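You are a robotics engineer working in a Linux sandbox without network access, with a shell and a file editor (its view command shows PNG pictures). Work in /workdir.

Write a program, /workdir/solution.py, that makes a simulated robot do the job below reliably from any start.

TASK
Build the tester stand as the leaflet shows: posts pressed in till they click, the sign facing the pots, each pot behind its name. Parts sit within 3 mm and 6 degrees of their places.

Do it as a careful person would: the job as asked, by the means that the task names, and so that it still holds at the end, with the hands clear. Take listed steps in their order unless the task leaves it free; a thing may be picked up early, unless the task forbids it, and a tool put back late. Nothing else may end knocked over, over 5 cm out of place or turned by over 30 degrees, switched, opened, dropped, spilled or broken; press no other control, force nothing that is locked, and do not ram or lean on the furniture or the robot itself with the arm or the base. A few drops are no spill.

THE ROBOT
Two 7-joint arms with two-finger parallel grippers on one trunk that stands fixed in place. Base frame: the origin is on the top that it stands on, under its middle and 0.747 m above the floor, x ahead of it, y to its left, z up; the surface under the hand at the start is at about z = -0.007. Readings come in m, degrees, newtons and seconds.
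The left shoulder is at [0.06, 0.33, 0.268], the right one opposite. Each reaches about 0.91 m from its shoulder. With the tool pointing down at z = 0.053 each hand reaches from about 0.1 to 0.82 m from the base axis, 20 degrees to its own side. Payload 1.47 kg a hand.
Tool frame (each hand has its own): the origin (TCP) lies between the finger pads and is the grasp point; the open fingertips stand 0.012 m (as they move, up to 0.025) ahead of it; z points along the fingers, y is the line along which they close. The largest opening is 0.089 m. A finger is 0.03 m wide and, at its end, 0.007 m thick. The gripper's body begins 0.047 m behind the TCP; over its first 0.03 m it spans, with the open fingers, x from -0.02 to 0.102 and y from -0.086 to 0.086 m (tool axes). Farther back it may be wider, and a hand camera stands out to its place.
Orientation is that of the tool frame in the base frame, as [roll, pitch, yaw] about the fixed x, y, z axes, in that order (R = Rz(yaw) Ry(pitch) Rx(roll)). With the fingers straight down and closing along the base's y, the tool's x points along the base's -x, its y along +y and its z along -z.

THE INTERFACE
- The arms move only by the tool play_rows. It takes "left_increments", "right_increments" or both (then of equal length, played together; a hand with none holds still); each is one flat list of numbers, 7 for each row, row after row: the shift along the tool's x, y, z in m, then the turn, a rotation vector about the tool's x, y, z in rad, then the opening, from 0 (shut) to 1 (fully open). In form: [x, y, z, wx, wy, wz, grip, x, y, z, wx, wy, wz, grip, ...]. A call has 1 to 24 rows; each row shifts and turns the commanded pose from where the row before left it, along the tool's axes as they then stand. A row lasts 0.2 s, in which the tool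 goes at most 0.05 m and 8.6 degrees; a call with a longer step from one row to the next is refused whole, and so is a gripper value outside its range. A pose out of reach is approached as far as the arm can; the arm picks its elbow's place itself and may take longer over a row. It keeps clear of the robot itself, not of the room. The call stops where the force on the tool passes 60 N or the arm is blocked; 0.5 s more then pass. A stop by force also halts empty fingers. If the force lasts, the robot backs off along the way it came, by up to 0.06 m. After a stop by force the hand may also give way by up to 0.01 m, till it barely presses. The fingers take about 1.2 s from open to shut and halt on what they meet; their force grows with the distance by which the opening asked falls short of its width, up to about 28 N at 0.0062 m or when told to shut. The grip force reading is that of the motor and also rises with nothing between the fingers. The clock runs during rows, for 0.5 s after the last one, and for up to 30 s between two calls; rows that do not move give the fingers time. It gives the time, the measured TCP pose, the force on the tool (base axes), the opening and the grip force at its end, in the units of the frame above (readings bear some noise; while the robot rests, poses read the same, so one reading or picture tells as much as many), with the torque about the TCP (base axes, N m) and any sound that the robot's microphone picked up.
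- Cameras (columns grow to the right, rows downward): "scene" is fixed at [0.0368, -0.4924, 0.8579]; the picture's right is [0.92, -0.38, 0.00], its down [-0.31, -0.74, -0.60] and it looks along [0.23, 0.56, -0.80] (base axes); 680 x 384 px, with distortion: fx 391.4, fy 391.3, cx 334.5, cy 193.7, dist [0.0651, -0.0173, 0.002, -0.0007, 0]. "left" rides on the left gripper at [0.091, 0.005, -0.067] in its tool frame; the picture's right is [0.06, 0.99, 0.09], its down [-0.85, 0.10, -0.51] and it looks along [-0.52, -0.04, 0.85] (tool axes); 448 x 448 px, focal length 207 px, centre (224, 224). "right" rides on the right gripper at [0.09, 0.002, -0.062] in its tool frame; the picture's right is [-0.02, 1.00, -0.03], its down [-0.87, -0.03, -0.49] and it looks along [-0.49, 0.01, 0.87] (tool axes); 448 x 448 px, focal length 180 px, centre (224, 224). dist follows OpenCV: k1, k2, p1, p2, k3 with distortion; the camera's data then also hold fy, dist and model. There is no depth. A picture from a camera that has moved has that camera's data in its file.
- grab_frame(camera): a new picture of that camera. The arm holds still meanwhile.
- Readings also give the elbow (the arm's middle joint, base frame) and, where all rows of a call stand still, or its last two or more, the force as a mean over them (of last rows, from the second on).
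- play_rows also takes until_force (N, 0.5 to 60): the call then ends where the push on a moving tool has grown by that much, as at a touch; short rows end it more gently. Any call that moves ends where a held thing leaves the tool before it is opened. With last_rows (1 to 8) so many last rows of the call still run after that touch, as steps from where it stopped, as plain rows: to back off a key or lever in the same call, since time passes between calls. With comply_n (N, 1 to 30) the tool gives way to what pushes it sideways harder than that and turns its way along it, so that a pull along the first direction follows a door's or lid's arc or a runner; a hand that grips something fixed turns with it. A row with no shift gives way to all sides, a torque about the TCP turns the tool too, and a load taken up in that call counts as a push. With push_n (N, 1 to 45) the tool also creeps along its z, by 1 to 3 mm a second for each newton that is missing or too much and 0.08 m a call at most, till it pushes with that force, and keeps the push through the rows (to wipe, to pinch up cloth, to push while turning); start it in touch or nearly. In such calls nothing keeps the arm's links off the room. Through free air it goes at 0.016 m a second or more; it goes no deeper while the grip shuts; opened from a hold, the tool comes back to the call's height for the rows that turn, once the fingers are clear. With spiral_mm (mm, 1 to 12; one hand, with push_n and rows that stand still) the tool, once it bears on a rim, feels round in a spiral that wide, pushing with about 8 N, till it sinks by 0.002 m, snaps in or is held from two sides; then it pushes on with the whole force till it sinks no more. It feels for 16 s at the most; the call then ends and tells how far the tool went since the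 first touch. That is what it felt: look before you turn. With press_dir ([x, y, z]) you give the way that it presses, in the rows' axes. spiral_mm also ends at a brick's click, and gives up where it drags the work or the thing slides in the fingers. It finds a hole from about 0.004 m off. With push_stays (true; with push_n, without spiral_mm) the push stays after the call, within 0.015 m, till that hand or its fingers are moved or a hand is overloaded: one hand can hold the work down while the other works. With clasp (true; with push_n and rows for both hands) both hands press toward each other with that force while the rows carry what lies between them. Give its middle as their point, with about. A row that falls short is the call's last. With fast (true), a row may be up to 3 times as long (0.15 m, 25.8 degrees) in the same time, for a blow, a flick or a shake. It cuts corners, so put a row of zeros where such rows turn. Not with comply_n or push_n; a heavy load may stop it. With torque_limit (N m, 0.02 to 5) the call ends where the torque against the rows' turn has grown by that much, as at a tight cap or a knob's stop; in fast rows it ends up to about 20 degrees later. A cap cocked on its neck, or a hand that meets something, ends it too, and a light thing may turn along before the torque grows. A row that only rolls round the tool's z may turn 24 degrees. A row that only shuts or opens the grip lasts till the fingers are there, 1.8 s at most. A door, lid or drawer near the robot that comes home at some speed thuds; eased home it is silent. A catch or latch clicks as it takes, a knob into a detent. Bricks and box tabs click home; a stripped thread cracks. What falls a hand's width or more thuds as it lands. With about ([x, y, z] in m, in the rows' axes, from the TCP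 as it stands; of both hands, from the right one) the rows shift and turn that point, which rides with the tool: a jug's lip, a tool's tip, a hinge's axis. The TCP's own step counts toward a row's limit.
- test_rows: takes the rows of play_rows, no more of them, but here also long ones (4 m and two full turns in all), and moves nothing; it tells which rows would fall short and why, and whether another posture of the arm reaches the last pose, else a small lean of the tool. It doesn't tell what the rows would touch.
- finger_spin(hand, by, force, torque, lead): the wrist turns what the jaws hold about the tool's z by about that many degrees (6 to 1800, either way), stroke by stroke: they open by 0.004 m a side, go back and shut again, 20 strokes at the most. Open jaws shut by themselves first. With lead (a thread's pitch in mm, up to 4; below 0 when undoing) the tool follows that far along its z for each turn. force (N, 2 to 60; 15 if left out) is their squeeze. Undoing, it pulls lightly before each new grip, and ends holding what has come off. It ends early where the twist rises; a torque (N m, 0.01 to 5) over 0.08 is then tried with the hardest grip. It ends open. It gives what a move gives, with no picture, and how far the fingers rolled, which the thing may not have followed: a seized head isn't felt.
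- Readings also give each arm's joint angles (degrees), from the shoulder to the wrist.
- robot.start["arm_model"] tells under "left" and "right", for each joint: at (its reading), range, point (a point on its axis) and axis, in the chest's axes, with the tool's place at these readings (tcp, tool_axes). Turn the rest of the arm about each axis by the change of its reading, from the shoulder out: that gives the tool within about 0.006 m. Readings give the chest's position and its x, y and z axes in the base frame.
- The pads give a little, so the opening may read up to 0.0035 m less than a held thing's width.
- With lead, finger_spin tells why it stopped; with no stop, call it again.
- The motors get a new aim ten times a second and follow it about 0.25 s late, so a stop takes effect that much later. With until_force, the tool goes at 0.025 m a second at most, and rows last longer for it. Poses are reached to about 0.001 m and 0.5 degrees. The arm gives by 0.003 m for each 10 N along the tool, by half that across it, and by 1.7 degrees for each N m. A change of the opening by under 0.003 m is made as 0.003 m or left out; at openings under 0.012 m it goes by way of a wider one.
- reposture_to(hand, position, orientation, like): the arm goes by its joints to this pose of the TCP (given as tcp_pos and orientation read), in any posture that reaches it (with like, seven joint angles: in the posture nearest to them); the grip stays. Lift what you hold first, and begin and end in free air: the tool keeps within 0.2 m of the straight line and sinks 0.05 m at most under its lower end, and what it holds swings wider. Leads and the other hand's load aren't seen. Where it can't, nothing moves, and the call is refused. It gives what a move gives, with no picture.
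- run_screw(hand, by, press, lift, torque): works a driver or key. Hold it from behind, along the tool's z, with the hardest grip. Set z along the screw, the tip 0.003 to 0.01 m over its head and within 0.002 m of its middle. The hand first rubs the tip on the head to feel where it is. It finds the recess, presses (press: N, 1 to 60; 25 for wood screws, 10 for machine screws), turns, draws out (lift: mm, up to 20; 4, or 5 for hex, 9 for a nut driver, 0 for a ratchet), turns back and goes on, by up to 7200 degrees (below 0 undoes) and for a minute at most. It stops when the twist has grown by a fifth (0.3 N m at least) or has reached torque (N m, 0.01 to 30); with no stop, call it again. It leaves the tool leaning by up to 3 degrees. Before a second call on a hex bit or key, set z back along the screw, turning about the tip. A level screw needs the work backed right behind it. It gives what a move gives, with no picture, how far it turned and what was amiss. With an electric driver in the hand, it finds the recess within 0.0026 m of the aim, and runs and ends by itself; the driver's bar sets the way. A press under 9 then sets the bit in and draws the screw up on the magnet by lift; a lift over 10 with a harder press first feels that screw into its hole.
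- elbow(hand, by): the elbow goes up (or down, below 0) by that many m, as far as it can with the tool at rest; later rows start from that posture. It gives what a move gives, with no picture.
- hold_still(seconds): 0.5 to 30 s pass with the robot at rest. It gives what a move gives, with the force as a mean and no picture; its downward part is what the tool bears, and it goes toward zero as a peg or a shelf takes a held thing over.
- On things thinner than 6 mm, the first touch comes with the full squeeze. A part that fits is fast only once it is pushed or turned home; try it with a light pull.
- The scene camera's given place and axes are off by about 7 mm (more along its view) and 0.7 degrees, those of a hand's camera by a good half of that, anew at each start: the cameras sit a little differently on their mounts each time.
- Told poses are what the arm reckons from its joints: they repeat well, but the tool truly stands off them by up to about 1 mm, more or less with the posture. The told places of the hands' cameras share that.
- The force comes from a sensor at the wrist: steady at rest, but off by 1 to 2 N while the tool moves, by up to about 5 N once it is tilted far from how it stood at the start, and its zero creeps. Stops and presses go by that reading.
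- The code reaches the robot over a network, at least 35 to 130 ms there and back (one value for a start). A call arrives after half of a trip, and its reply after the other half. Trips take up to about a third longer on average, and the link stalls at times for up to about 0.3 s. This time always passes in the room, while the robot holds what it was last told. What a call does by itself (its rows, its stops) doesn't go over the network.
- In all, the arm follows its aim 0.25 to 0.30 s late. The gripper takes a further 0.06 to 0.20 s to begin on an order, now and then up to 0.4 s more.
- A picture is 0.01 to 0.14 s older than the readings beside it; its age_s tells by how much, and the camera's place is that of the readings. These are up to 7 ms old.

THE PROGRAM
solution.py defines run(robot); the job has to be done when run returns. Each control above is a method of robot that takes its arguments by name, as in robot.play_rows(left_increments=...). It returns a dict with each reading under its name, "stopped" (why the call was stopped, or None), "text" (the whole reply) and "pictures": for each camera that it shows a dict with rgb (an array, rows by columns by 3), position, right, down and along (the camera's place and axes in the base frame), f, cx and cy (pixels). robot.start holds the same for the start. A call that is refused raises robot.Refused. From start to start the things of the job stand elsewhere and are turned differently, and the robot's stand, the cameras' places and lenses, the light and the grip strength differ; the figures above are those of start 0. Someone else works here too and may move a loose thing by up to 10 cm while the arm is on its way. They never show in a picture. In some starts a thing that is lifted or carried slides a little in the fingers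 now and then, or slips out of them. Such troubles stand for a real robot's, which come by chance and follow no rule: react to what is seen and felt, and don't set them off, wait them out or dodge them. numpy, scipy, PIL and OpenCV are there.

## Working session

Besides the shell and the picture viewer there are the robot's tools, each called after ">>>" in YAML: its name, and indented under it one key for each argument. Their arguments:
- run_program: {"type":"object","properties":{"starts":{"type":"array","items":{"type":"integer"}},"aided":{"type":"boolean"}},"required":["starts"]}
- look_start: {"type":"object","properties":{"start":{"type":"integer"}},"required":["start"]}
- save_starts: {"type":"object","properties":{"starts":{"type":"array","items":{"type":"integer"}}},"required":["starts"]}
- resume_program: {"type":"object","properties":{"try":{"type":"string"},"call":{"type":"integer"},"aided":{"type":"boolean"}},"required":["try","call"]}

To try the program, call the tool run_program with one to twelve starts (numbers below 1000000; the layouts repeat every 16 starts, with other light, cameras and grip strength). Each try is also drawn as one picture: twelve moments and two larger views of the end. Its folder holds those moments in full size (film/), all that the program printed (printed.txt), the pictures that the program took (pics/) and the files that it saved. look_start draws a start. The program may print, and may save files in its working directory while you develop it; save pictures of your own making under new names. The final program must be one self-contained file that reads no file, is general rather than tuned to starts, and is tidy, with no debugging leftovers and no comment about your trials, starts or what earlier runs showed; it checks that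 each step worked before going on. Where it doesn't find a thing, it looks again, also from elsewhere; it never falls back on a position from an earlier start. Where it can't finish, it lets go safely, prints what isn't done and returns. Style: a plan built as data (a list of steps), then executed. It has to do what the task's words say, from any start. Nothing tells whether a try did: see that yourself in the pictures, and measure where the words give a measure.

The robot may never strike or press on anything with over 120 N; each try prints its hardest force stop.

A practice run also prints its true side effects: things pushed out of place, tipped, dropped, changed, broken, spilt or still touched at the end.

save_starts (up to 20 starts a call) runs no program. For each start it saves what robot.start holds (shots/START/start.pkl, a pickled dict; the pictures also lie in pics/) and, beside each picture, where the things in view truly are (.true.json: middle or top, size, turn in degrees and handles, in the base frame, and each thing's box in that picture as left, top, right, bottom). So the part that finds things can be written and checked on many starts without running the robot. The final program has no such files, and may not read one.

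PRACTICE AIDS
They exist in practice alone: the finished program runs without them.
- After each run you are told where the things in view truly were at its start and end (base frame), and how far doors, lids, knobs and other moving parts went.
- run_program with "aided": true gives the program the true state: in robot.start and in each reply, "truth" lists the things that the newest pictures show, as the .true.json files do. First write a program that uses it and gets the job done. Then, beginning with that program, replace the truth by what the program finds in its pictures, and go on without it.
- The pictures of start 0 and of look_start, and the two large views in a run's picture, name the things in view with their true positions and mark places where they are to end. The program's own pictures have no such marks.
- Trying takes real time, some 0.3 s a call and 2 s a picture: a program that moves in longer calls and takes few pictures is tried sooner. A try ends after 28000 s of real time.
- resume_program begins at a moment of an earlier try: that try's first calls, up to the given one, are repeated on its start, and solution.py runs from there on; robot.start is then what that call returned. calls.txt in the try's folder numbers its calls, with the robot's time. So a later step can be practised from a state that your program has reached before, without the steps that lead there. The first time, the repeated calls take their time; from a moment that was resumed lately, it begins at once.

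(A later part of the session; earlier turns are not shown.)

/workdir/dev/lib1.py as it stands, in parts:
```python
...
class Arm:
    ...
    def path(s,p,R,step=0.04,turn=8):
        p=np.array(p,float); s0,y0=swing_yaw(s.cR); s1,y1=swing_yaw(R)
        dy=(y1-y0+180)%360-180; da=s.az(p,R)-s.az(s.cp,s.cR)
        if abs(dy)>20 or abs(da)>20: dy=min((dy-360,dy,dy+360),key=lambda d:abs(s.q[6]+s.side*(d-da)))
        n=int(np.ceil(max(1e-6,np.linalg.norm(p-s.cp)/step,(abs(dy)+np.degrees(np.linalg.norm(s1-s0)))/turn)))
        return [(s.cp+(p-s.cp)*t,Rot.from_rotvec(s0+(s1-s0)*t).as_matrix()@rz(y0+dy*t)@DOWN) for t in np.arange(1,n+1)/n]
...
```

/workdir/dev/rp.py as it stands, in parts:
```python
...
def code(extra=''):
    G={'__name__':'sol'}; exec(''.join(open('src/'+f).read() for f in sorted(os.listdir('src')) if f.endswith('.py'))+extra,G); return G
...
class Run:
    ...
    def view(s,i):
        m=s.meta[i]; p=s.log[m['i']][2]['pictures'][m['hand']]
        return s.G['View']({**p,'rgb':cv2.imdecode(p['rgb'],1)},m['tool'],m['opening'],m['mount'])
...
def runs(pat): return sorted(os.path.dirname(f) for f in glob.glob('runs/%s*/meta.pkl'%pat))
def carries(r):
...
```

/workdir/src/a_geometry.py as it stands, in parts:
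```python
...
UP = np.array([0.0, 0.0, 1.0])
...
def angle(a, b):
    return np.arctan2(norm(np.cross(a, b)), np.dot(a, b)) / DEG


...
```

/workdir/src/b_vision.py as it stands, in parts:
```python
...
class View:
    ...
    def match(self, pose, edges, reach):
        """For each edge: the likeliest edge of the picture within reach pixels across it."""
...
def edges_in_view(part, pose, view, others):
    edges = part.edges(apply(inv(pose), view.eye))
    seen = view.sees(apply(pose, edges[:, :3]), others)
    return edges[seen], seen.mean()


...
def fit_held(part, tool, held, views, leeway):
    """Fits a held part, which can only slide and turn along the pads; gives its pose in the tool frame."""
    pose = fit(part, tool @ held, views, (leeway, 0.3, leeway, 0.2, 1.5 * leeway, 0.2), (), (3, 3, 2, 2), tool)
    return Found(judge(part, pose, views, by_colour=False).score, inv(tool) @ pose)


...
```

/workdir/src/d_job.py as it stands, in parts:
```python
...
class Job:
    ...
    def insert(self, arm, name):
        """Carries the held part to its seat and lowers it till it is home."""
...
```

```bash
cd /workdir && cat src/d_job.py
```

```text
# ---------------------------------------------------------------- the job

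# Where each part belongs: its host, the place of its middle over the host's top, and how deep
# it reaches below the rim that it has to pass (mm at the kit's nominal size).
Seat = namedtuple("Seat", "hand host x y z depth")
SEATS = {
    "left post": Seat("right", "base", -95, 46, 25, 11),
    "right post": Seat("right", "base", 95, 46, 25, 11),
    "shelf": Seat("left", "base", 0, 46, 56, 11),
    "sign": Seat("left", "shelf", -30, 0, 27, 12),
    "cup": Seat("right", "shelf", 52, 0, 0.5, 22),
    "lemongrass pot": Seat("right", "base", None, -26, 8, 12),
    "turmeric pot": Seat("right", "base", None, -26, 8, 12),
    "vanilla pot": Seat("right", "base", None, -26, 8, 12),
}
POSTS = ("left post", "right post")
HOLDERS = ("first holder", "second holder")
WARM_POTS = ("turmeric pot", "vanilla pot")
STATIONS = grid((0.22, 0.36), span(-0.5, 0.5, 0.2), [0])
# The pictures of the base: how far aside from its middle, the hand's yaw, the distance and the lean.
BASE_VIEWS = ((0.05, 10, 0.22, 0), (-0.05, 10, 0.22, 0), (0, 90, 0.25, -25), (0, 90, 0.21, 15),
              (0, 180, 0.31, 0), (0, 180, 0.2, 0))
ATTEMPTS = 6
HOVER = 16 * MM


def shade(points, views, others=()):
    """The middle hue, saturation and value that the pictures show at the points."""
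    spots = [(view, view.index(view.pixels(points[view.sees(points, others)]))) for view in views]
    return np.median(np.vstack([view.hsv[at][view.free[at]] for view, at in spots] + [np.zeros((1, 3))]), axis=0)


def glow(hsv):
    """Higher for turmeric's orange than for vanilla's brown."""
    return hsv[1] + hsv[2]


def lettering(sign, pose, view):
    """What share of the sign's face is much lighter than the rest; None where it is seen edge on."""
    points = apply(pose, grid(span(-45, 45, 1.5), [0], span(-8, 28, 1.5)) * sign.k)
    slant = unit(view.eye - place(pose)) @ pose[:3, 1]
    points += np.sign(slant) * sign.width / 2 * pose[:3, 1]
    at = view.index(view.pixels(points))
    if abs(slant) < 0.22 or view.free[at].mean() < 0.7:
        return None
    green = view.image[at][view.free[at], 1]
    return np.mean(green > 1.35 * np.percentile(green, 30) + 8)


class Job:
    def __init__(self, robot):
        self.robot = robot
        self.arms = {name: Arm(robot, name) for name in ("left", "right")}
        self.columns = np.vstack([ring(*middle[:2], z, radius)[::3, :3] for z in span(0, 0.33, 0.02) for middle, radius
                                  in [((0, 0), 0.04), *((arm.shoulder, 0.06) for arm in self.arms.values())]])
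        self.parts, self.things, self.seats = {}, {}, dict(SEATS)
        self.glows, self.flat_spots, self.bumps = {}, [], np.zeros((0, 3))
        self.lost, self.felt_home, self.clicked = {*SEATS, *HOLDERS}, set(), set()
        self.sightings, self.table, self.out_of_reach = {}, 0.0, []
        self.hints, self.held_look = {}, None

    # ---- getting about

    def others(self, *names):
        return [thing for name, thing in self.things.items() if name not in (*names, *self.lost)]

    def cloud(self, *names):
        """Points on all but the named things; one that is lost still counts where it was."""
        return np.vstack([cloud_of(thing for name, thing in self.things.items() if name not in names), self.bumps])

    def unfold(self, hand):
        arm = self.arms[hand]
        arm.move(frame(arm.aim, (0.36, arm.aim[1, 3], 0.29)))
        arm.swing_to(frame(pointing(50 * arm.side), (0.32, 0.26 * arm.side, 0.29)))

    def park(self, hand):
        arm = self.arms[hand]
        if not arm.parked:
            arm.travel(frame(pointing(180), arm.shoulder + (0, 0.37 * arm.side, -0.03)), self.cloud())
            arm.parked = True

    def use(self, hand):
        """That hand's arm, with the other one out of its way."""
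        self.park("left" if hand == "right" else "right")
        return self.arms[hand]

    def hands_for(self, name, point):
        """The hands that can work at a point, the part's usual one first."""
        usual = self.seats[name].hand if name in self.seats else "right"
        hands = [hand for hand, arm in self.arms.items() if arm.side * point[1] > -0.32]
        return sorted(hands, key=lambda hand: hand != usual)

    def look(self, arm, target, yaw, reach, lean=0, ahead=18):
        pose, cloud = arm.outlook(target, yaw, reach, lean, ahead), self.cloud()
        clearance = 0.07 if arm.load else 0
        while gaps(hand_boxes(FULL_OPENING), pose, cloud).min() < 0.025 or pose[2, 3] < self.table + 0.125:
            pose = raised(pose, 0.01)
        try:
            arm.travel(arm.outward(raised(pose, clearance)), cloud)
        except Trouble as trouble:
            print(f"{trouble}; looking from there")
        if not arm.load:
            arm.open_to(FULL_OPENING)
        return arm.view()

    def look_around(self, arm, target, reach, turn=0):
        """Three pictures of a place, from three sides."""
        rolls = sorted((turn - 100, turn, turn + 100), reverse=bool(arm.posture(arm.aim).roll > 0))
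        return [self.look(arm, target, arm.bearing(target) + 180 + arm.side * roll, reach, 0, 28 if reach < 0.25 else 22)
                for roll in rolls]

    # ---- finding things

    def sight_base(self, hand):
        """Takes pictures of the base from several sides, till they agree on where it is."""
        arm, model = self.use(hand), Base(1)
        for y in (0.07, -0.05, 0.2, 0.07):
            views = [self.look(arm, np.array([0.26, y, 0]), 10 * arm.side, 0.33)]
            first = find_base(views[0], model, 0.011, span(0.84, 1.16, 0.02))
            if first.score < LIKELY:
                continue
            middle = views[0].on_level(views[0].pixels(place(first.pose))[None], 0.0)[0]
            views += [self.look(arm, middle + (0, aside, 0), yaw * arm.side, reach, lean)
                      for aside, yaw, reach, lean in BASE_VIEWS]
            finds = [(view, find_base(view, model, 0.011, span(0.84, 1.16, 0.02))) for view in views]
            if sum(found.score > 0.9 for _, found in finds) >= 4:
                self.sightings[hand] = list(refit_sightings(finds))
                if len(self.sightings[hand]) >= 5 and solve_mount(self.sightings[hand]).misfit < 0.45:
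                    return
        raise Trouble("the base was not found")

    def measure(self, name):
        """Calibrates the cameras on the base, sizes the parts like it and reads which name stands where."""
        scale = np.mean([solve_mount(sightings).scale for sightings in self.sightings.values()])
        for hand, sightings in self.sightings.items():
            self.arms[hand].mount, pose, _, _ = solve_mount(sightings, scale)
            views = [view for view, _ in sightings]
            for view in views:
                view.remount(self.arms[hand].mount)
        base, post, warm = Base(scale), Post(scale, DARK_BROWN), Pot(scale, ORANGE_BROWN)
        self.parts = {"base": base, "shelf": Shelf(scale), "sign": Sign(scale), "lemongrass pot": Pot(scale, GREEN),
                      **dict.fromkeys(WARM_POTS, warm), "cup": Cup(scale, GREY),
                      **dict.fromkeys(HOLDERS, Holder(scale)), **dict.fromkeys(POSTS, post)}
        self.table = pose[2, 3] - base.half
        self.things[name] = Thing(base, pose)
        self.things["leaflet"] = find_leaflet(views, self.table)
        names = {x: shade(apply(pose, base.k * grid(span(x - 31, x + 31, 2), (y - 7, y + 7), [9])), views)
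                 for x, y, _, _ in base.prints_mm}
        green = min(names, key=lambda x: abs(names[x][0] - 110))
        brown, orange = sorted(set(names) - {green}, key=lambda x: glow(names[x]))
        for pot, x in (("lemongrass pot", green), ("turmeric pot", orange), ("vanilla pot", brown)):
            self.seats[pot] = SEATS[pot]._replace(x=x)
        self.sightings.clear()

    def survey(self, hand):
        """Looks over the tray on that hand's side of the base."""
        arm = self.use(hand)
        middle = place(self.things["base"].pose) + (0.03, 0.28 * arm.side, 0)
        views = self.look_around(arm, middle, 0.28)
        self.recognise(views, middle, 0.2, [name for name, seat in SEATS.items() if seat.hand == hand])
        self.things[f"{hand} rim"] = find_rim(views, middle, self.table + 0.0115)

    def recognise(self, views, middle, radius, sought):
        """Brings what is known of the things around a place up to date."""
        known = [name for name in self.parts if name not in self.lost]
        for name in known:
            if norm((place(self.things[name].pose) - middle)[:2]) < radius:
                self.confirm(name, views, name in sought)
        sought = {*sought, *known}
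        if not self.clicked.issuperset(POSTS):
            sought.update(HOLDERS)
        if "base" in self.lost:
            base = self.parts["base"]
            found = max((find_base(view, base, self.table + 2 * base.half, np.ones(1)) for view in views),
                        key=lambda f: f.score)
            if found.score > LIKELY:
                self.note("base", settle(base, found.pose, views, self.others()).pose, views)
        spots = middle[:2] + grid(*[span(-radius, radius, 3 * MM)] * 2)
        spots = spots[spots[:, 0] > 0.06]
        for part in dict.fromkeys(self.parts.values()):
            missing = [name for name in self.parts if self.parts[name] is part and name in self.lost]
            if sought.intersection(missing):
                found = search(part, views, spots, self.table, self.others(), len(missing))[:len(missing)]
                found.sort(key=lambda f: (f.score < CREDIBLE, -abs(f.pose[2, 2])))
                for name, (score, pose) in zip(missing, found):
                    if score > (FAIR if norm(place(pose) - middle) < 0.02 else CREDIBLE):
                        self.note(name, pose, views)
                    else:
                        self.hints[name] = place(pose)
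        if self.lost.isdisjoint(WARM_POTS) and self.glows["turmeric pot"] < self.glows["vanilla pot"]:
            for record in (self.things, self.glows):
                record["turmeric pot"], record["vanilla pot"] = record["vanilla pot"], record["turmeric pot"]

    def confirm(self, name, views, closely):
        """Fits a thing anew where the pictures show its place, and counts it as lost if it isn't there."""
        part, pose = self.things[name]
        others = self.others(name)
        if sum(edges_in_view(part, pose, view, others)[1] for view in views) > 1.3:
            found = settle(part, pose, views, others, (4, 3))
            if found.score < LIKELY:
                self.lost.add(name)
            elif closely or name in WARM_POTS or distance(found.pose, pose)[0] > 3:
                self.note(name, found.pose, views)

    def note(self, name, pose, views):
        part = self.parts[name]
        if name in WARM_POTS:
            self.glows[name] = glow(shade(apply(pose, part.skin), views, self.others(name)))
        if name == "sign":
            faces = [((view.eye - place(pose)) @ pose[:3, 1] < 0, lettering(part, pose, view)) for view in views]
            votes = [(share - 0.04) * (1 if front else -1) for front, share in faces if share is not None]
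            pose = pose @ rz(180 * (sum(votes) < 0))
        if isinstance(part, (Pot, Cup)) and pose[2, 2] > 0.999 and pose[2, 3] - part.half < self.table + 8 * MM:
            if not self.in_seat(name, pose) and all(norm(spot - place(pose)) > 0.035 for spot in self.flat_spots):
                self.flat_spots.append(place(raised(pose, -part.half)))
        self.things[name] = Thing(part, pose)
        self.lost.discard(name)

    def inspect(self, name, hand=None):
        """Takes a close look at a thing; if it isn't where it was, looks for it from there outward."""
        near = place(self.things[name if name in self.things else "base"].pose) * (1, 1, 0)
        stations, tried = [near, *sorted(STATIONS, key=lambda station: norm(station - near))], []
        for count in range(2 * len(stations)):
            middle = self.hints.pop(name, None) if name in self.lost else place(self.things[name].pose)
            if middle is not None and (name not in self.lost or all(norm(middle - spot) > 0.02 for spot in tried)):
                views = self.look_around(self.use(hand or self.hands_for(name, middle)[0]), middle, 0.21)
                self.recognise(views, middle, 0.14, [name])
                tried.append(middle)
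                if name not in self.lost and norm(place(self.things[name].pose) - middle) < 0.05:
                    return views
            elif stations:
                station = stations.pop(0)
                if hand in (None, *self.hands_for(name, station)):
                    arm = self.use(hand or self.hands_for(name, station)[0])
                    self.recognise(self.look_around(arm, station, 0.28, 25 * (-1) ** count), station, 0.2, [name])
        raise Trouble(f"the {name} was not found")

    # ---- moving things

    def seat_pose(self, name):
        seat = self.seats[name]
        part, pose = self.things[seat.host]
        return pose @ shift(seat.x * part.k, seat.y * part.k, part.half + seat.z * part.k)

    def in_seat(self, name, pose):
        """Whether a part that is seen at this pose sits in its place."""
        if self.seats[name].host in self.lost:
            return False
        part, off = self.parts[name], inv(self.seat_pose(name)) @ pose
        if isinstance(part, Round):
            turn = angle(off[:3, 2] * (np.sign(off[2, 2]) if part.reversible else 1), UP)
        else:
            turn = distance(np.eye(4), off)[1]
        felt = name in self.felt_home
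        return norm(off[:2, 3]) < 3 * MM and abs(off[2, 3]) < (6 if felt else 3) * MM and turn < 6

    def goals(self, name):
        """Where to take a part: its seat, else a flat spot on which it can be gripped anew."""
        part, pose = self.things[name]
        yield self.seat_pose(name)
        if isinstance(part, Round):
            base, base_pose = self.things["base"]
            spots = self.flat_spots + [apply(base_pose, (0, 42 * base.k, base.half))]
            spots = [spot for spot in spots if norm(spot - place(pose)) > 0.04]
            lying = [rz(a) @ ry(90) for a in (0, 45, 90, 135)]
            ways = ([] if part.reversible else [shift(0, 0, part.half)]) + [raised(turn, part.radius) for turn in lying]
            for way, spot in itertools.product(ways, spots[::-1]):
                if gaps(bounds(part), shift(*spot) @ way, self.cloud(name, "base")).min() > 0.01:
                    yield shift(*spot) @ way

    def site(self, name, pose):
        return Site(pose, np.vstack([self.cloud(name), self.columns]), self.table + 0.012)

    def choose(self, name):
        """The arm, the grip and the goal for a part's next move."""
        part, pose = self.things[name]
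        poses = [pose]
        if isinstance(part, Round):
            ends = [pose, pose @ rx(180)] if part.reversible else [pose]
            poses = [frame(rz(heading(end[:3, 2])) @ ry(angle(end[:3, 2], UP)), place(end)) for end in ends]
        for index, goal in enumerate(self.goals(name)):
            for hand in self.hands_for(name, place(pose)):
                sources = [self.site(name, pose) for pose in poses]
                for source, pick in transfers(self.arms[hand], part, sources, self.site(name, goal)):
                    if not any((distance(pick.tool, tool) < (12, 12)).all() for tool in self.out_of_reach):
                        self.things[name] = Thing(part, source)
                        return self.use(hand), pick, goal if index else None
        raise Trouble(f"no way was found to grip the {name}")

    def check_still_there(self, arm, name):
        part, pose = self.things[name]
        score, share = agreement(part, pose, arm.view(), self.others(name), 2.1, by_colour=False)
        if share > 0.15 and score < 0.45:
            raise Trouble(f"the {name} has moved")

    def pick(self, arm, name, option):
        """Grips a part, looking on the way down whether it is still there."""
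        part, pose = self.things[name]
        lift = max(0.06, cloud_of([self.things[name]])[:, 2].max() + 0.05 - option.tool[2, 3])
        self.out_of_reach.append(option.tool)
        arm.travel(raised(option.tool, lift), self.cloud())
        if not arm.reaches(option.tool):
            raise Trouble(f"that grip on the {name} is out of reach")
        self.out_of_reach.pop()
        arm.open_to(option.opening)
        arm.steady(raised(option.tool, lift - 0.015))
        self.check_still_there(arm, name)
        if arm.lower(arm.aim[2, 3] - option.tool[2, 3], 6, 4):
            short = arm.pose[2, 3] - option.tool[2, 3]
            if short > 4.5 * MM:
                tips = grid((-10 * MM, 10 * MM), np.array([-0.5, 0.5]) * (arm.opening + 6 * MM), [fingertip(arm.opening)])
                self.bumps = np.vstack([self.bumps, apply(arm.pose, tips)])
                raise Trouble(f"the fingers met something beside the {name}")
            arm.rise(MM)
        self.check_still_there(arm, name)
        arm.open_to(0)
        if not arm.holds(part):
            arm.open_to(max(option.opening, arm.opening + 6 * MM))
            raise Trouble(f"the fingers missed the {name}")
        arm.load = Thing(part, centred(part, inv(arm.pose) @ pose))
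        del self.things[name]
        self.lost.add(name)
        self.held_look = fit_held(part, arm.pose, arm.load.pose, [arm.view()], 0.5).pose

    def side_view(self, arm, host):
        """A picture of what an arm holds from the other hand, tied to the host as the first hand sees it."""
        helper = self.arms["left" if arm.name == "right" else "right"]
        part, hand = arm.load.part, Hand(arm.opening)
        target = apply(arm.pose, place(arm.load.pose))
        cloud = np.vstack([self.cloud(), arm.outline(), apply(arm.pose @ arm.load.pose, part.cloud)])
        points, rated = apply(arm.load.pose, part.cloud[::5]), []
        for yaw, reach in itertools.product(range(0, 360, 15), (0.24, 0.29, 0.35)):
            pose = helper.outlook(target, yaw, reach, 28, 28)
            eye = apply(inv(arm.pose) @ pose, helper.eye)
            clear = gaps(hand_boxes(FULL_OPENING), pose, np.vstack([cloud, self.columns])).min() > 0.028
            if clear and helper.side * (pose[1, 3] - target[1]) > 0.03:
                merit = 6 * abs(unit(eye)[1]) - 3 * hand.hides(eye, points).mean() - 8 * reach
                rated.append((helper.strain(pose) - merit, pose))
        for cost, pose in sorted(rated, key=lambda entry: entry[0])[:6:2]:
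            try:
                if cost < np.inf:
                    helper.travel(pose, cloud)
                    view = helper.view()
                    view.screens = [Thing(hand, arm.pose)]
                    part, known = self.things[host]
                    seen = fit(part, known, [view], (1, 1, 1, 0.01, 0.01, 0.2),
                               [*self.others(host), Thing(arm.load.part, arm.pose @ arm.load.pose)], (3, 2, 2))
                    view.remount(inv(view.told) @ known @ inv(seen) @ view.camera)
                    return [view]
            except Trouble as trouble:
                print(trouble)
        return []

    def check_hold(self, arm, name, thorough=False):
        """Looks whether the held part has slid, and if so, finds how it sits now."""
        part, held = arm.load
        if not arm.holds(part):
            raise Trouble(f"the {name} slipped out")
        view = arm.view()
        found = find_held(part, arm.pose, self.held_look, [view])
        slid = (distance(found.pose, self.held_look) > 1.5).any()
        slid &= found.score > judge(part, arm.pose @ self.held_look, [view], by_colour=False).score + 0.06
        if slid:
            held = found.pose @ inv(self.held_look) @ held
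        if slid or thorough:
            views = self.side_view(arm, self.seats[name].host)
            if views:
                held = find_held(part, arm.pose, held, [view, *views]).pose
            arm.load = Thing(part, centred(part, held))
            self.held_look = fit_held(part, arm.pose, held, [view], 0.5).pose

    def check_host(self, arm, name):
        """Fits the part's host anew from where the hand is; tells whether it is still there."""
        host, view = self.seats[name].host, arm.view()
        part, pose = self.things[host]
        others = [*self.others(host), Thing(arm.load.part, arm.pose @ arm.load.pose)]
        pose = fit(part, pose, [view], (1, 1, 0.01, 0.01, 0.01, 0.5), others, (5, 4, 3, 2))
        score, share = agreement(part, pose, view, others, 2.1, by_colour=False)
        if share > 0.1 and score < 0.45:
            return False
        self.things[host] = Thing(part, pose)
        return True

    def carry(self, arm, name, goal, height):
        """Takes the held part to that height over its goal."""
        part, held = arm.load
        for option in options(arm, part, inv(held), self.site(name, goal), (3.5 * MM,))[:12:3]:
            try:
                arm.travel(raised(option.tool, height), self.cloud())
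                if arm.reaches(option.tool):
                    return
            except Trouble:
                if not arm.holds(part):
                    raise
        raise Trouble(f"the {name} can't be set down as it is held")

    def insert(self, arm, name):
        """Carries the held part to its seat and lowers it till it is home."""
        part, seat = self.parts[name], self.seats[name]
        depth = seat.depth * part.k

        def height():
            return (arm.pose @ arm.load.pose)[2, 3] - self.seat_pose(name)[2, 3]

        self.carry(arm, name, self.seat_pose(name), depth + HOVER)
        for attempt in range(5):
            if not self.check_host(arm, name):
                self.inspect(seat.host, arm.name)
                self.carry(arm, name, self.seat_pose(name), depth + HOVER)
            self.check_hold(arm, name, attempt > 0 or name == "sign")
            tool = level_grip(part, self.seat_pose(name), arm.load.pose, arm.pose)
            arm.steady(raised(tool, depth + 5 * MM))
            for force in (4, 7, 9):
                before = height()
                arm.lower(before + 11 * MM, force, 2)
                if height() < 2.5 * MM or height() > before - 0.5 * MM:
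                    break
            if height() > 0.6 * depth and attempt > 0:
                arm.feel_round()
            if height() < 4.5 * MM and arm.holds(part):
                return
            arm.rise(depth + HOVER - height())
        raise Trouble(f"the {name} doesn't go into its place")

    def let_go(self, arm, name):
        """Lowers what the hand holds till it bears on something, opens and backs off upward."""
        if arm.load:
            part = arm.load.part
            if arm.holds(part) and name not in self.felt_home:
                arm.lower(arm.pose[2, 3] - self.table, 4, 3)
            self.things[name] = Thing(part, arm.pose @ arm.load.pose)
            if arm.holds(part):
                self.lost.discard(name)
            arm.load = None
            arm.open_to(part.width + 7 * MM)
        arm.rise(0.06)

    def mount(self, name):
        """Brings a part to its seat, and sees that it sits there."""
        for attempt in range(ATTEMPTS + 1):
            if self.seats[name].host in self.lost:
                self.inspect(self.seats[name].host)
            self.inspect(name)
            part, pose = self.things[name]
            if self.in_seat(name, pose):
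                self.bumps = np.zeros((0, 3))
                return
            self.felt_home.discard(name)
            if attempt == ATTEMPTS:
                raise Trouble(f"the {name} is not in its place")
            arm, option, stopover = self.choose(name)
            clicks = arm.clicks
            try:
                self.pick(arm, name, option)
                if stopover is None:
                    self.insert(arm, name)
                    self.felt_home.add(name)
                else:
                    self.carry(arm, name, stopover, HOVER)
            except Trouble as trouble:
                print(f"{trouble}; looking again")
            self.let_go(arm, name)
            if arm.clicks > clicks:
                self.clicked.add(name)

    def press(self, name):
        """Presses a post home with the shut fingertips, till it clicks."""
        arm = self.use(self.seats[name].hand)
        for _ in range(3):
            if name in self.clicked:
                return
            part, pose = self.things[name]
            top = place(self.seat_pose(name)) + UP * (part.half + fingertip(0))
            tools = spread([pointing(a) for a in range(0, 360, 10)], [top])
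            room = [min(0.03, gaps(hand_boxes(0), tool, self.site(name, pose).cloud).min()) for tool in tools]
            tool = tools[np.argmin(arm.strain(tools) - 100 * np.array(room))]
            arm.open_to(0)
            arm.travel(raised(tool, 0.025), self.cloud())
            arm.steady(raised(tool, 0.012))
            clicks, free_force = arm.clicks, arm.force
            arm.lower(0.016, 4, 2)
            arm.push(free_force, 50)
            arm.rise(0.04, 5)
            if arm.clicks > clicks:
                self.clicked.add(name)
            else:
                self.mount(name)
        raise Trouble(f"the {name} did not click")


Step = namedtuple("Step", "action subject")
PLAN = [
    Step(Job.unfold, "left"),
    Step(Job.unfold, "right"),
    Step(Job.sight_base, "right"),
    Step(Job.sight_base, "left"),
    Step(Job.measure, "base"),
    Step(Job.survey, "left"),
    Step(Job.survey, "right"),
    Step(Job.mount, "left post"),
    Step(Job.press, "left post"),
    Step(Job.mount, "right post"),
    Step(Job.press, "right post"),
    Step(Job.mount, "shelf"),
    Step(Job.mount, "sign"),
    Step(Job.mount, "cup"),
    Step(Job.mount, "lemongrass pot"),
    Step(Job.mount, "turmeric pot"),
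    Step(Job.mount, "vanilla pot"),
    Step(Job.park, "right"),
    Step(Job.park, "left"),
]


def run(robot):
    job = Job(robot)
    for index, (action, subject) in enumerate(PLAN):
        try:
            action(job, subject)
        except (Trouble, robot.Refused) as trouble:
            print(f"Stopped: {trouble}.")
            print("Not done:", ", ".join(f"{step.action.__name__} {step.subject}" for step in PLAN[index:]))
            return
    print("The tester stand is built.")
```

```bash
cd /workdir && cat dev/hook.py dev/rp.py dev/ed.py dev/sum.sh; ls runs; du -sh runs; df -h . | tail -1
```

```text
# ======== dev hook
import pickle as _pk, time as _tm, traceback as _tb
np.set_printoptions(precision=1, suppress=True, linewidth=220)
_LOG=[]; _VIEWS=[]; _S={'t':0,'truth':{},'job':None,'n':0}
def _f(p): return '[%s]'%' '.join('%.1f'%v for v in np.ravel(p))
def _pose(T): return '%s yaw %.1f tilt %.1f'%(_f(place(T)/MM),heading(T[:3,0]),angle(T[:3,2],UP))
def _tool(T): 
    t,y=tilt_and_yaw(T); return '%s yaw %.0f tilt %.0f'%(_f(place(T)/MM),y,norm(t)/DEG)
def _say(*a): print('%d|%.0f'%(_S['n'],_S['t']),*a)
class _Tap:
    def __init__(s,r): s.r=r; s.start=r.start; s.Refused=r.Refused
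    def __getattr__(s,k):
        def call(**kw):
            try: rep=getattr(s.r,k)(**kw)
            except s.r.Refused as e:
                _LOG.append((k,kw,str(e))); _say('REFUSED',k,str(e)[:200]); raise
            _S['n']+=1; _S['t']=rep.get('t',_S['t'])
            keep=dict(rep)
            if rep.get('pictures'): keep['pictures']={c:{**p,'rgb':cv2.imencode('.png',np.asarray(p['rgb']))[1]} for c,p in rep['pictures'].items()}
            _LOG.append((k,kw,keep))
            if k=='test_rows' and 'every row is in reach' not in rep['text']: _say('  test:',rep['text'][:170].replace('\n',' '))
            if rep.get('heard'): _say('  heard',rep['heard'])
            if rep.get('stopped') and 'as was asked' not in rep['stopped']: _say('  stopped',rep['stopped'][:150])
            if k=='grab_frame': _S['truth']=rep.get('truth')
            return rep
        return call
def _wrap(cls,name,after=None,before=None):
    old=getattr(cls,name)
    def new(*a,**k):
        if before: before(*a,**k)
        r=old(*a,**k)
        if after: after(r,*a,**k)
        return r
    new.__name__=name; setattr(cls,name,new)
_TN={'left post':'post','right post':'post','shelf':'top shelf','sign':'sign','cup':'spatula cup','base':'tester stand base','lemongrass pot':'lemongrass tester','turmeric pot':'turmeric tester','vanilla pot':'vanilla tester'}
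def _err(name,T):
    c=[t for t in _S['truth'] or [] if t['name']==_TN[name]]
    if not c: return ''
    t=min(c,key=lambda t:norm(place(T)-t['centre'])); return 'ERR %s tyaw %s ttilt %s'%(_f((place(T)-t['centre'])/MM),t.get('yaw'),t.get('tilt'))
def _insp(r,j,name,*a):
    T=j.things[name].pose; off=''
    if name in j.seats and j.seats[name].host in j.things:
        o=inv(j.seat_pose(name))@T
        if norm(place(o))<.03: off='OFF %s'%_pose(o)
    _say('inspect',name,'v%d'%(len(_VIEWS)-1),off or _pose(T),'q%.2f'%judge(j.parts[name],T,r,j.others(name)).score,_err(name,T))
def _slim():
    if _S.get('replay') and len(_VIEWS)>16:
        for k in ('hsv','edge_distance'): _VIEWS[-17][0].__dict__.pop(k,None)
_wrap(Job,'inspect',_insp)
_wrap(Arm,'view',lambda r,a:_VIEWS.append((r,dict(_S['job'].things),_S['truth']) if _S.get('replay') else None) or _slim())
_META=[]
def _meta(r,a):
    j=_S['job']; _META.append(dict(i=len(_LOG)-1,n=_S['n'],hand=a.name,tool=a.pose,opening=a.opening,mount=a.mount,things={k:t.pose for k,t in j.things.items() if k in j.parts and k not in j.lost},load=a.load and a.load.pose,name=_S.get('name'),table=j.table,scale=j.parts and j.parts['base'].k/MM))
_wrap(Arm,'view',_meta)
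_wrap(Job,'mount',None,lambda j,n:_S.update(name=n))
_wrap(Job,'__init__',lambda r,j,*a:_S.update(job=j))
_wrap(Job,'measure',lambda r,j,h:_say('calibrated',h,_pose(j.things['base'].pose),'s %.4f'%(j.parts['base'].k/MM),_err('base',j.things['base'].pose)))
_wrap(Job,'survey',lambda r,j,h:_say('survey',h,'missing',[n for n in j.parts if n in j.lost and j.seats.get(n,['right'])[0]==h]))
_wrap(Job,'confirm',lambda r,j,n,*a:n not in j.lost or _say('  LOST',n,'v%d'%(len(_VIEWS)-1)))
_wrap(Job,'choose',lambda r,j,n,*a:_say(' choose',r[0].name,_tool(r[1].tool),'cost %.1f open %.0f'%(r[1].cost,r[1].opening/MM),'' if r[2] is None else 'STOPOVER '+_pose(r[2])))
_wrap(Job,'pick',lambda r,j,arm,n,*a:_S.update(v0=len(_VIEWS)-1) or _say(' picked v%d open %.1f/%.1f'%(len(_VIEWS)-1,arm.opening/MM,j.parts[n].width/MM)))
_wrap(Arm,'lower',lambda r,a,d,*k:_say('  lower %.1f went %.1f'%(d/MM,(_S['z']-a.pose[2,3])/MM),'F',_f(a.force)),lambda a,*k:_S.update(z=a.pose[2,3]))
_wrap(Arm,'push',lambda r,a,f,*k:_say('  push went',_f((place(a.pose)-_S['p'])/MM),'F',_f(a.force-f)),lambda a,*k:_S.update(p=place(a.pose)))
_HOLD=[]
def _ch(r,j,arm,name,*a):
    _HOLD.append((name,_S['v'],len(_VIEWS),_S['held'],_S['look'],arm.load.pose,arm.pose,_S['v0']))
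    _say('  hold v%d+%d'%(_S['v'],len(_VIEWS)-_S['v']-1),_tool(arm.pose),'slid',_f(step_between(_S['held'],arm.load.pose)[:3]/MM),'%.1f'%distance(_S['held'],arm.load.pose)[1],_err(name,arm.pose@arm.load.pose),'mytilt %.1f'%angle((arm.pose@arm.load.pose)[:3,2],UP))
_wrap(Job,'check_hold',_ch,lambda j,arm,*a:_S.update(held=arm.load.pose,look=j.held_look,v=len(_VIEWS)))
_wrap(Job,'check_host',lambda r,j,arm,n:(not r or distance(_S['host'],j.seat_pose(n))[0]>1) and _say('  host',r,_f((place(j.seat_pose(n))-place(_S['host']))/MM)),lambda j,arm,n:_S.update(host=j.seat_pose(n)))
PLAN=[Step(getattr(Job,s.action.__name__),*s[1:]) for s in PLAN]
_run=run
def run(robot):
    _S['replay']=getattr(robot,'__dict__',{}).get('replay')
    try: _run(_Tap(robot))
    except Exception: print(_tb.format_exc())
    finally:
        import resource; _say('end, cpu %.0f views %d rss %d'%(_tm.process_time(),len(_VIEWS),resource.getrusage(0).ru_maxrss//1000))
        if not getattr(robot,'__dict__',{}).get('replay'): _pk.dump((robot.start,_LOG),open('log.pkl','wb')); _pk.dump(_META,open('meta.pkl','wb')); print('.'+' '*2600+'.')
# from rp import *; G=replay(run[,code]) -> namespace after the replay (G['_VIEWS'], G['_S']['job'])
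import pickle,cv2,numpy as np,io,contextlib,glob,os
np.set_printoptions(precision=1,suppress=True,linewidth=220)
class End(BaseException): pass
class Fake:
    class Refused(Exception): pass
    def __init__(s,run,upto=1e9):
        s.start,s.log=pickle.load(open(run+'/log.pkl','rb')); s.i=0; s.replay=True; s.upto=upto
    def __getattr__(s,k):
        def call(**kw):
            if s.i>=min(len(s.log),s.upto) or s.log[s.i][0]!=k: raise End((s.i,k))
            rep=s.log[s.i][2]; s.i+=1
            if isinstance(rep,str): raise s.Refused(rep)
            if rep.get('pictures'): rep={**rep,'pictures':{c:{**p,'rgb':cv2.imdecode(p['rgb'],1)} for c,p in rep['pictures'].items()}}
            return rep
        return call
def R(n): return n if '/' in n else glob.glob('runs/'+n.replace('_','_start'))[0]
def code(extra=''):
    G={'__name__':'sol'}; exec(''.join(open('src/'+f).read() for f in sorted(os.listdir('src')) if f.endswith('.py'))+extra,G); return G
def replay(run,upto=1e9,new=False,quiet=True):
    run=R(run); G={'__name__':'sol'}; exec(open('solution.py' if new else run+'/solution.py').read().split('# ======== dev hook')[0]+(open('dev/hook.py').read() if new or '_slim' not in open(run+'/solution.py').read() else open(run+'/solution.py').read().split('# ======== dev hook')[1]),G)
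    with contextlib.redirect_stdout(io.StringIO()) if quiet else contextlib.nullcontext():
        try: G['run'](Fake(run,upto))
        except End as e: print('replay ended',e)
    return G
def draw(G,v,things,sc=1.,crop=None,size=200,plain=False):
    im=cv2.resize((255*(v.image[...,::-1]/255)**.75).astype(np.uint8),None,fx=sc,fy=sc,interpolation=cv2.INTER_CUBIC)
    things=[t for t in (things.values() if isinstance(things,dict) else things) if hasattr(t[0],'edges')]
    for t in [] if plain else things:
        part,T=t; E,_=G['edges_in_view'](part,T,v,[o for o in things if o is not t])
        if len(E)<3: continue
        m=v.match(T,E,2)
        for p,a,b in zip(v.pixels(G['apply'](T,E[:,:3])),m.weight,m.offset):
            cv2.circle(im,tuple(int(round(q)) for q in (p+.5)*sc-.5),1 if sc>1.3 else 0,(0,255,0) if a>.5 and abs(b)<1.1 else (0,0,255),-1)
    if crop is not None:
        c=np.clip((v.pixels(np.array(crop))*sc).astype(int),size,im.shape[0]-size); im=im[c[1]-size:c[1]+size,c[0]-size:c[0]+size]
    return np.ascontiguousarray(im)
def sheet(ims,cols=3,out='v/a.png'):
    ims=list(ims); ims+=[0*ims[0]]*(-len(ims)%cols); cv2.imwrite(out,np.vstack([np.hstack(ims[i:i+cols]) for i in range(0,len(ims),cols)]))
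def calls(run,a,b):
    st,log=pickle.load(open(R(run)+'/log.pkl','rb'))
    for i,(k,kw,rep) in list(enumerate([l for l in log if not isinstance(l[2],str)],1))[a-1:b]:
        h=kw.get('hand') or kw.get('camera') or [x for x in kw if 'incr' in x][0].split('_')[0]
        if h+'_tcp_pos' not in rep: print(i,k,h,rep['text'][:150] if k=='test_rows' else ''); continue
        print(i,k[:4],h[0],len(kw.get(h+'_increments',[]))//7,{a:b for a,b in kw.items() if 'incr' not in a and a not in('position','orientation','like','press_dir')} or '','t',rep['t'],np.array(rep[h+'_tcp_pos'])*1e3,np.array(rep[h+'_orientation']),'F',rep[h+'_contact_force'],'o %.1f'%(rep[h+'_opening']*1e3),'q',np.round(rep[h+'_joint angles']).astype(int),(rep['stopped'] or '')[:60])
def disk_views(G,run,hand):
    "views of one hand rebuilt from pics/ (open fingers assumed), calibrated on the first seven"
    import json
    fs=sorted(glob.glob(R(run)+'/pics/*_%s.png'%hand),key=lambda f:int(os.path.basename(f).split('_')[0]))[1:]
    vs=[]
    for f in fs:
        p=json.load(open(f[:-3]+'json')); p['rgb']=cv2.imread(f)[...,::-1]
        cam=G['frame'](G['Rotation'].from_matrix(np.c_[p['right'],p['down'],p['along']]).as_matrix(),p['position'])
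        M=G['frame'](G['Rotation'].from_matrix(np.c_[[0,1,0],[-.866,0,-.5],[-.5,0,.866]]).as_matrix(),(.09,0,-.065))
        vs.append(G['View'](p,cam@np.linalg.inv(M),.0887,np.eye(4)))
    s=list(G['refit_sightings']([(v,G['find_base'](v,G['Base'](1),.011,G['span'](.84,1.16,.02))) for v in vs[:7]])); c=G['solve_mount'](s)
    for v in vs: v.remount(c.mount)
    return vs,c
class Run:
    "Run(G,'015_1'): .meta[i] (hand,tool,things,load,name,truth), .view(i), .parts, .things(i)"
    def __init__(s,G,run):
        s.G=G; s.dir=R(run); s.start,s.log=pickle.load(open(s.dir+'/log.pkl','rb')); s.meta=pickle.load(open(s.dir+'/meta.pkl','rb'))
        for m in s.meta: m['truth']=s.log[m['i']][2].get('truth')
        k=s.scale=s.meta[-1]['scale']; s.table=s.meta[-1]['table']; g=lambda n:G[n]
        s.parts={'base':g('Base')(k),'shelf':g('Shelf')(k),'sign':g('Sign')(k),'lemongrass pot':g('Pot')(k,g('GREEN')),'cup':g('Cup')(k,g('GREY')),**dict.fromkeys(g('WARM_POTS'),g('Pot')(k,g('ORANGE_BROWN'))),**dict.fromkeys(g('POSTS'),g('Post')(k,g('DARK_BROWN'))),**dict.fromkeys(g('HOLDERS'),g('Holder')(k))}
    def view(s,i):
        m=s.meta[i]; p=s.log[m['i']][2]['pictures'][m['hand']]
        return s.G['View']({**p,'rgb':cv2.imdecode(p['rgb'],1)},m['tool'],m['opening'],m['mount'])
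    def things(s,i,*no): return {k:s.G['Thing'](s.parts[k],T) for k,T in s.meta[i]['things'].items() if k not in no and k in s.parts}
    def true(s,i,name,near):
        TN={'left post':'post','right post':'post','shelf':'top shelf','cup':'spatula cup','base':'tester stand base'}
        c=[t for t in s.meta[i]['truth'] or [] if t['name']==TN.get(name,name.replace(' pot',' tester'))]
        return min(c,key=lambda t:np.linalg.norm(near-t['centre'])) if c else None
def runs(pat): return sorted(os.path.dirname(f) for f in glob.glob('runs/%s*/meta.pkl'%pat))
def carries(r):
    "(name, first view, last own view before any correction, side view or None, true slide in the tool frame mm, true tilt - believed tilt)"
    G=r.G; M=r.meta; inv=np.linalg.inv
    for i,m in enumerate(M):
        if m['load'] is not None and M[i-1]['load'] is None and M[i-1]['hand']==m['hand']:
            j=i
            while j+1<len(M) and M[j+1]['load'] is not None and M[j+1]['hand']==m['hand'] and j<i+2: j+=1
            if j==i: continue
            t=[r.true(k,m['name'],(M[k]['tool']@m['load'])[:3,3]) for k in (i,j)]
            if None in t: continue
            d=G['apply'](inv(M[j]['tool']),t[1]['centre'])-G['apply'](inv(m['tool']),t[0]['centre'])
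            yield m['name'],i,j,(j+1 if j+1<len(M) and M[j+1]['hand']!=m['hand'] else None),d*1e3,min(t[1]['tilt'],180-t[1]['tilt'])
def edit(name,*pairs):
    p='/workdir/'+({'a':'src/a_geometry.py','b':'src/b_vision.py','c':'src/c_motion.py','d':'src/d_job.py','h':'dev/hook.py'}[name]); s=open(p).read()
    for a,b in zip(pairs[::2],pairs[1::2]):
        if isinstance(a,tuple):
            assert s.count(a[0])==1,(s.count(a[0]),a[0]); i=s.index(a[0]); j=s.index(a[1],i+1) if a[1] else len(s); s=s[:i]+b+s[j:]
        else:
            assert s.count(a)==1,(s.count(a),a); s=s.replace(a,b)
    open(p,'w').write(s)
#!/bin/sh
# dev/sum.sh 015 : oddities of each try
for d in runs/$1_start*; do echo "== ${d#runs/} $(grep -aE 'is built|end, cpu' $d/printed.txt | tr '\n' ' ' | sed 's/The tester stand is//')"; grep -avE 'inspect|choose [a-z]+ \[[^S]*$|picked|lower|push went|heard snap|slid \[-?0.0 -?0.0 -?0.0\]|missing \[\]|calibrated|host True|is built|end, cpu|^\.|^ *$|Not done|holder|stopped stopped' $d/printed.txt | sed -E 's/hold (v[0-9+]+) .* slid/hold \1 slid/; s/; the commanded pose is now the measured one//; s/tyaw [-0-9.]+ //' | cut -c1-140 | head -${2:-14}; done
002_start0
003_start13
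005_start0
006_start0
007_start3
008_start0
008_start1
008_start10
008_start11
008_start12
008_start13
008_start15
008_start2
008_start4
008_start5
008_start7
008_start9
009_start13
010_start13
011_start13
012_start13
012_start3
013_start0
013_start1
013_start2
013_start4
013_start5
013_start6
013_start7
013_start8
014_start2
015_start1
015_start10
015_start11
015_start12
015_start14
015_start15
015_start16
015_start2
015_start4
015_start5
015_start7
015_start9
1.8G	runs
/dev/vda        252G  3.2G   78G   4% /
```

View /workdir/start0/pics/000_scene.png

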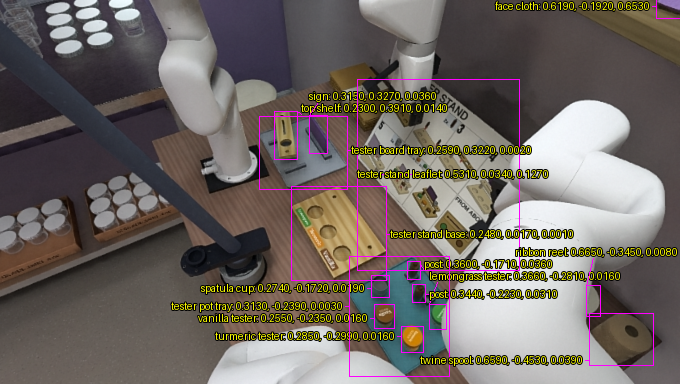

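```bash
cd /workdir && export OPENBLAS_NUM_THREADS=1 && cat > dev/u1.py <<'E'
import sys; sys.path.insert(0,'dev')
from rp import *
G=code(); globals().update({k:v for k,v in G.items() if k not in('__name__','run')})
def same(part,held,a,b):
    E=edges_in_view(part,a.tool@held,a,())[0]
    m=[v.match(v.tool@held,E,2) for v in (a,b)]
    w=m[0].weight*m[0].across[:,1]**2
    return (w*m[1].weight*(abs(m[0].offset-m[1].offset)<0.7)).sum()/w.sum(), (w*m[1].weight*(abs(m[0].offset-m[1].offset)<0.7)).sum()/(w*m[1].weight).sum(), w.sum()
out={}
for d in runs('01'):
    r=Run(G,d)
    for name,i,j,k,sl,tt in carries(r):
        p=r.parts[name]; held=r.meta[i]['load']; a,b=r.view(i),r.view(j)
        look=fit_held(p,a.tool,held,[a],0.5).pose
        my=angle((b.tool@held)[:3,2],UP); 
        out.setdefault(type(p).__name__,[]).append((*same(p,look,a,b),d[5:].replace('start',''),i,sl,tt,round(my)))
for k,v in out.items():
    print(k)
    for x in sorted(v,key=lambda x:x[0]): print('  %.2f %.2f %3.0f'%x[:3],*x[3:])
E
python3 dev/u1.py
```

```text
Post
  0.09 0.11  11 013_6 25 [ 1.   0.3 -0. ] 0 0
  0.20 0.23  12 015_2 37 [0.1 1.  0.4] 0 0
  0.21 0.28  17 015_15 25 [ 0.3 -0.5  0.1] 0 0
  0.24 0.25  13 015_14 37 [ 0.5 -0.2  0.8] 0 0
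  0.25 0.30  14 012_13 25 [-0.3  0.2 -0.5] 0 0
  0.29 0.31  13 013_2 25 [ 0.3 -0.5  0.7] 0 0
  0.34 0.42  14 015_2 25 [-0.3  0.1  0.2] 0 0
  0.35 0.40  17 015_4 36 [-0.1 -1.   1.3] 0 0
  0.37 0.48  15 015_1 36 [ 0.9 -0.5  0.7] 1 0
  0.44 0.56  18 015_10 25 [-0.8 -0.3 -0.3] 0 0
  0.44 0.49  10 015_9 25 [ 0.8 -0.8 -0.7] 0 0
  0.44 0.57  14 015_10 37 [ 1.   0.3 -0. ] 1 0
  0.48 0.52  11 015_1 25 [-1.1  1.  -0.5] 1 0
  0.48 0.60  12 012_3 42 [ 0.  -0.3 -0.9] 0 0
  0.49 0.59  13 013_8 25 [0.2 0.2 0.3] 0 0
  0.51 0.63  11 015_7 37 [-1.   0.1 -0.4] 1 0
  0.52 0.62  18 012_3 25 [ 0.1 -0.8  0.1] 0 0
  0.52 0.53  15 015_14 25 [-0.4  0.5  0.1] 0 0
  0.56 0.61   7 015_16 36 [ 0.9 -0.6 -0.6] 1 0
  0.57 0.69  15 013_7 25 [-0.6 -0.2 -0.3] 0 0
  0.57 0.68  16 013_4 25 [0.2 0.2 0.1] 0 0
  0.59 0.86  15 015_9 36 [-0.7  0.1 -0. ] 0 0
  0.59 0.85  19 015_15 37 [ 0.2 -0.8  0.1] 0 0
  0.64 0.65  12 013_0 25 [-0.2 -0.3 -0. ] 0 0
  0.65 0.75  13 015_12 36 [-1.2  0.2 -0.4] 1 0
  0.66 0.77  28 015_10 57 [-0.8  0.7 -0.5] 0 0
  0.68 0.77  12 015_16 25 [-0.3 -0.7 -0.2] 0 0
  0.69 0.78  16 012_13 36 [-0.9  0.2  0.2] 0 0
  0.70 0.80  12 015_7 25 [ 0.9  0.7 -0.4] 0 0
  0.70 0.75  12 013_0 36 [-0.5  0.  -0.6] 0 0
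  0.72 0.79  11 015_12 25 [-0.1  0.2  0.8] 0 0
  0.73 0.89  14 013_6 36 [ 0.1 -0.7  0.3] 0 0
  0.73 0.89  17 013_4 37 [0.1 0.9 0.3] 0 0
  0.74 0.82  12 013_8 37 [-0.5 -0.7  0.2] 0 0
  0.76 0.81  15 015_4 25 [0.3 0.5 0.7] 0 0
Shelf
  0.08 0.35 121 013_6 47 [ 0.7 -0.7  4.1] 3 0
  0.62 0.71  91 015_2 48 [-0.1  0.3 -0. ] 1 0
  0.67 0.71 100 015_4 50 [-0.1  0.3 -0.6] 1 0
  0.67 0.70 127 015_15 48 [-0.6  0.8  0.3] 0 0
  0.67 0.71 102 013_0 47 [ 0.6  1.  -0.6] 0 0
  0.68 0.75  57 013_8 48 [ 0.5 -0.8 -0.8] 1 0
  0.70 0.75 126 015_14 51 [ 0.4  0.1 -0.5] 0 0
  0.72 0.76 108 015_16 51 [0.6 0.4 0.2] 0 0
  0.72 0.78  96 013_4 48 [ 0.   0.5 -0.5] 0 0
  0.78 0.86  43 015_1 48 [ 0.4 -0.1  0.3] 0 0
  0.79 0.85  94 012_13 56 [0.3 0.5 0.1] 0 0
  0.81 0.85 104 015_9 47 [-1.2  0.4  0.7] 0 0
  0.85 0.90 100 015_10 77 [-0.  -0.4 -0.1] 0 0
Sign
  0.03 0.05   5 015_2 59 [0.3 1.  3.7] 0 0
  0.27 0.27   4 012_3 68 [-0.1  0.9 -0.7] 0 0
  0.32 0.33   1 013_8 59 [-0.6  0.5 -0.7] 0 0
  0.36 0.38   6 015_12 68 [-0.1  0.1 -0.9] 0 0
  0.59 0.66   2 015_10 88 [-0.1 -0.6 -0.4] 0 0
  0.69 0.74   5 015_15 59 [-0.2  1.1  0.3] 0 0
  0.69 0.74   4 013_4 59 [-0.6 -1.  -0.1] 0 0
  0.75 0.83   4 015_4 61 [0.5 0.3 0.6] 0 0
  0.81 0.84   3 013_6 59 [0.7 0.2 0. ] 0 0
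  0.85 0.90   3 015_16 62 [-0.9  1.2  0.2] 0 0
  0.94 0.96   5 012_13 67 [ 0.   0.3 -0.9] 0 0
  0.95 0.96   7 013_0 58 [-0.6 -0.1  0. ] 0 0
  0.96 0.96   5 015_1 59 [ 1.1 -0.2 -0.8] 0 0
  0.97 0.99   6 015_9 58 [ 0.2 -0.8  0. ] 0 0
  0.97 0.98   5 015_14 62 [ 0.6 -0.2  0.5] 0 0
Cup
  0.07 0.46  39 015_12 80 [-2.2  0.3 -1.2] 10 0
  0.13 0.40  41 012_13 79 [-2.7  0.9 -0.2] 10 0
  0.15 0.28  44 012_3 83 [ 0.   0.2 -0.6] 0 0
  0.15 0.44  49 015_10 100 [-3.1  0.8 -0.4] 11 0
  0.16 0.53  47 015_15 71 [-1.7 -0.2 -1.2] 10 0
  0.22 0.57  39 013_8 71 [ 1.1  0.2 -1.4] 10 0
  0.39 0.49  39 015_4 73 [-0.2  0.8 -0.1] 0 0
  0.47 0.51  42 015_1 71 [ 0.4 -0.7  0.6] 0 0
  0.50 0.58  38 015_9 70 [ 0.5 -0.1 -0.6] 0 0
  0.52 0.54  42 013_6 71 [-0.8 -1.  -0.8] 0 0
  0.55 0.60  40 015_16 74 [0.9 0.6 0.5] 0 0
  0.68 0.77  38 015_14 74 [-0.2  0.2  0. ] 0 0
  0.70 0.76  40 013_0 73 [-1.1 -0.7 -0.5] 0 0
  0.70 0.75  47 013_4 71 [ 0.2 -0.8 -0.7] 0 0
  0.78 0.88  48 015_2 71 [-0.4 -0.2  0.7] 0 0
Pot
  0.02 0.07  34 013_6 82 [-1.2  1.  -2.8] 0 0
  0.06 0.32  44 015_12 103 [-1.2  0.7 -2.7] 2 0
  0.07 0.23  37 015_9 88 [-0.4  0.3 -3.6] 1 0
  0.07 0.08  37 013_8 105 [ 0.4 -0.2 -0.6] 0 0
  0.09 0.12  41 012_13 91 [-0.3  0.9 -1.7] 0 0
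  0.12 0.14  42 015_15 94 [0.3 0.4 0.1] 0 0
  0.16 0.18  46 015_2 83 [ 0.7 -0.1 -0.4] 0 0
  0.26 0.29  40 013_8 83 [0.2 0.4 0.2] 0 0
  0.31 0.38  47 012_13 113 [-0.2  0.9 -1.2] 0 0
  0.33 0.35  42 012_3 121 [ 0.4 -0.5  0.3] 0 0
  0.41 0.47  41 015_2 94 [ 1.1 -0.9 -0.6] 0 0
  0.42 0.50  35 015_16 96 [-0.3 -0.1 -0.5] 0 0
  0.50 0.57  37 015_1 104 [-0.8 -0.1  0.1] 0 0
  0.52 0.60  46 015_14 85 [ 0.5 -0.  -0. ] 0 0
  0.53 0.68  44 015_12 115 [-0.8  0.2  0.6] 0 0
  0.53 0.57  40 015_15 105 [ 0.6  0.1 -0.3] 0 0
  0.53 0.62  40 013_0 96 [-1.4  0.5 -0.6] 0 0
  0.54 0.63  32 015_4 85 [ 0.3 -0.8 -0.2] 0 0
  0.59 0.73  37 015_4 108 [-0.7  0.1 -0.1] 0 0
  0.60 0.63  38 015_14 96 [-0.2  0.4  0.1] 0 0
  0.62 0.64  40 012_3 95 [0.4 0.7 0.5] 0 0
  0.64 0.71  40 012_13 102 [-0.3 -0.4 -0.6] 0 0
  0.64 0.79  38 013_6 115 [-0.7 -0.3  0.2] 0 0
  0.65 0.74  39 015_1 82 [-1.  -0.2 -0.1] 0 0
  0.67 0.72  33 013_6 94 [ 0.1 -0.8 -0. ] 0 0
  0.68 0.73  41 012_3 110 [ 0.9 -0.2  0.4] 0 0
  0.68 0.70  42 015_15 83 [0.7 0.1 0.2] 0 0
  0.69 0.87  41 013_0 85 [-0.9  0.9 -1. ] 0 0
  0.72 0.77  38 013_8 94 [ 0.5 -0.3  0.2] 0 0
  0.72 0.84  44 015_1 93 [-0.9 -0.4  0.4] 0 0
  0.73 0.80  41 015_16 108 [ 1.2 -0.5 -1.3] 0 0
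  0.74 0.81  39 015_14 107 [ 0.  -0.4  0.5] 0 0
  0.78 0.88  36 015_12 92 [ 0.1 -0.9  0.1] 0 0
  0.80 0.82  39 015_2 105 [ 0.6 -0.3 -0.2] 0 0
  0.80 0.83  39 015_4 97 [ 0.1  0.5 -0.2] 1 0
  0.80 0.89  42 015_16 85 [ 0.8 -0.  -0.6] 0 0
  0.81 0.90  32 015_9 112 [0.7 0.6 0.4] 0 0
```

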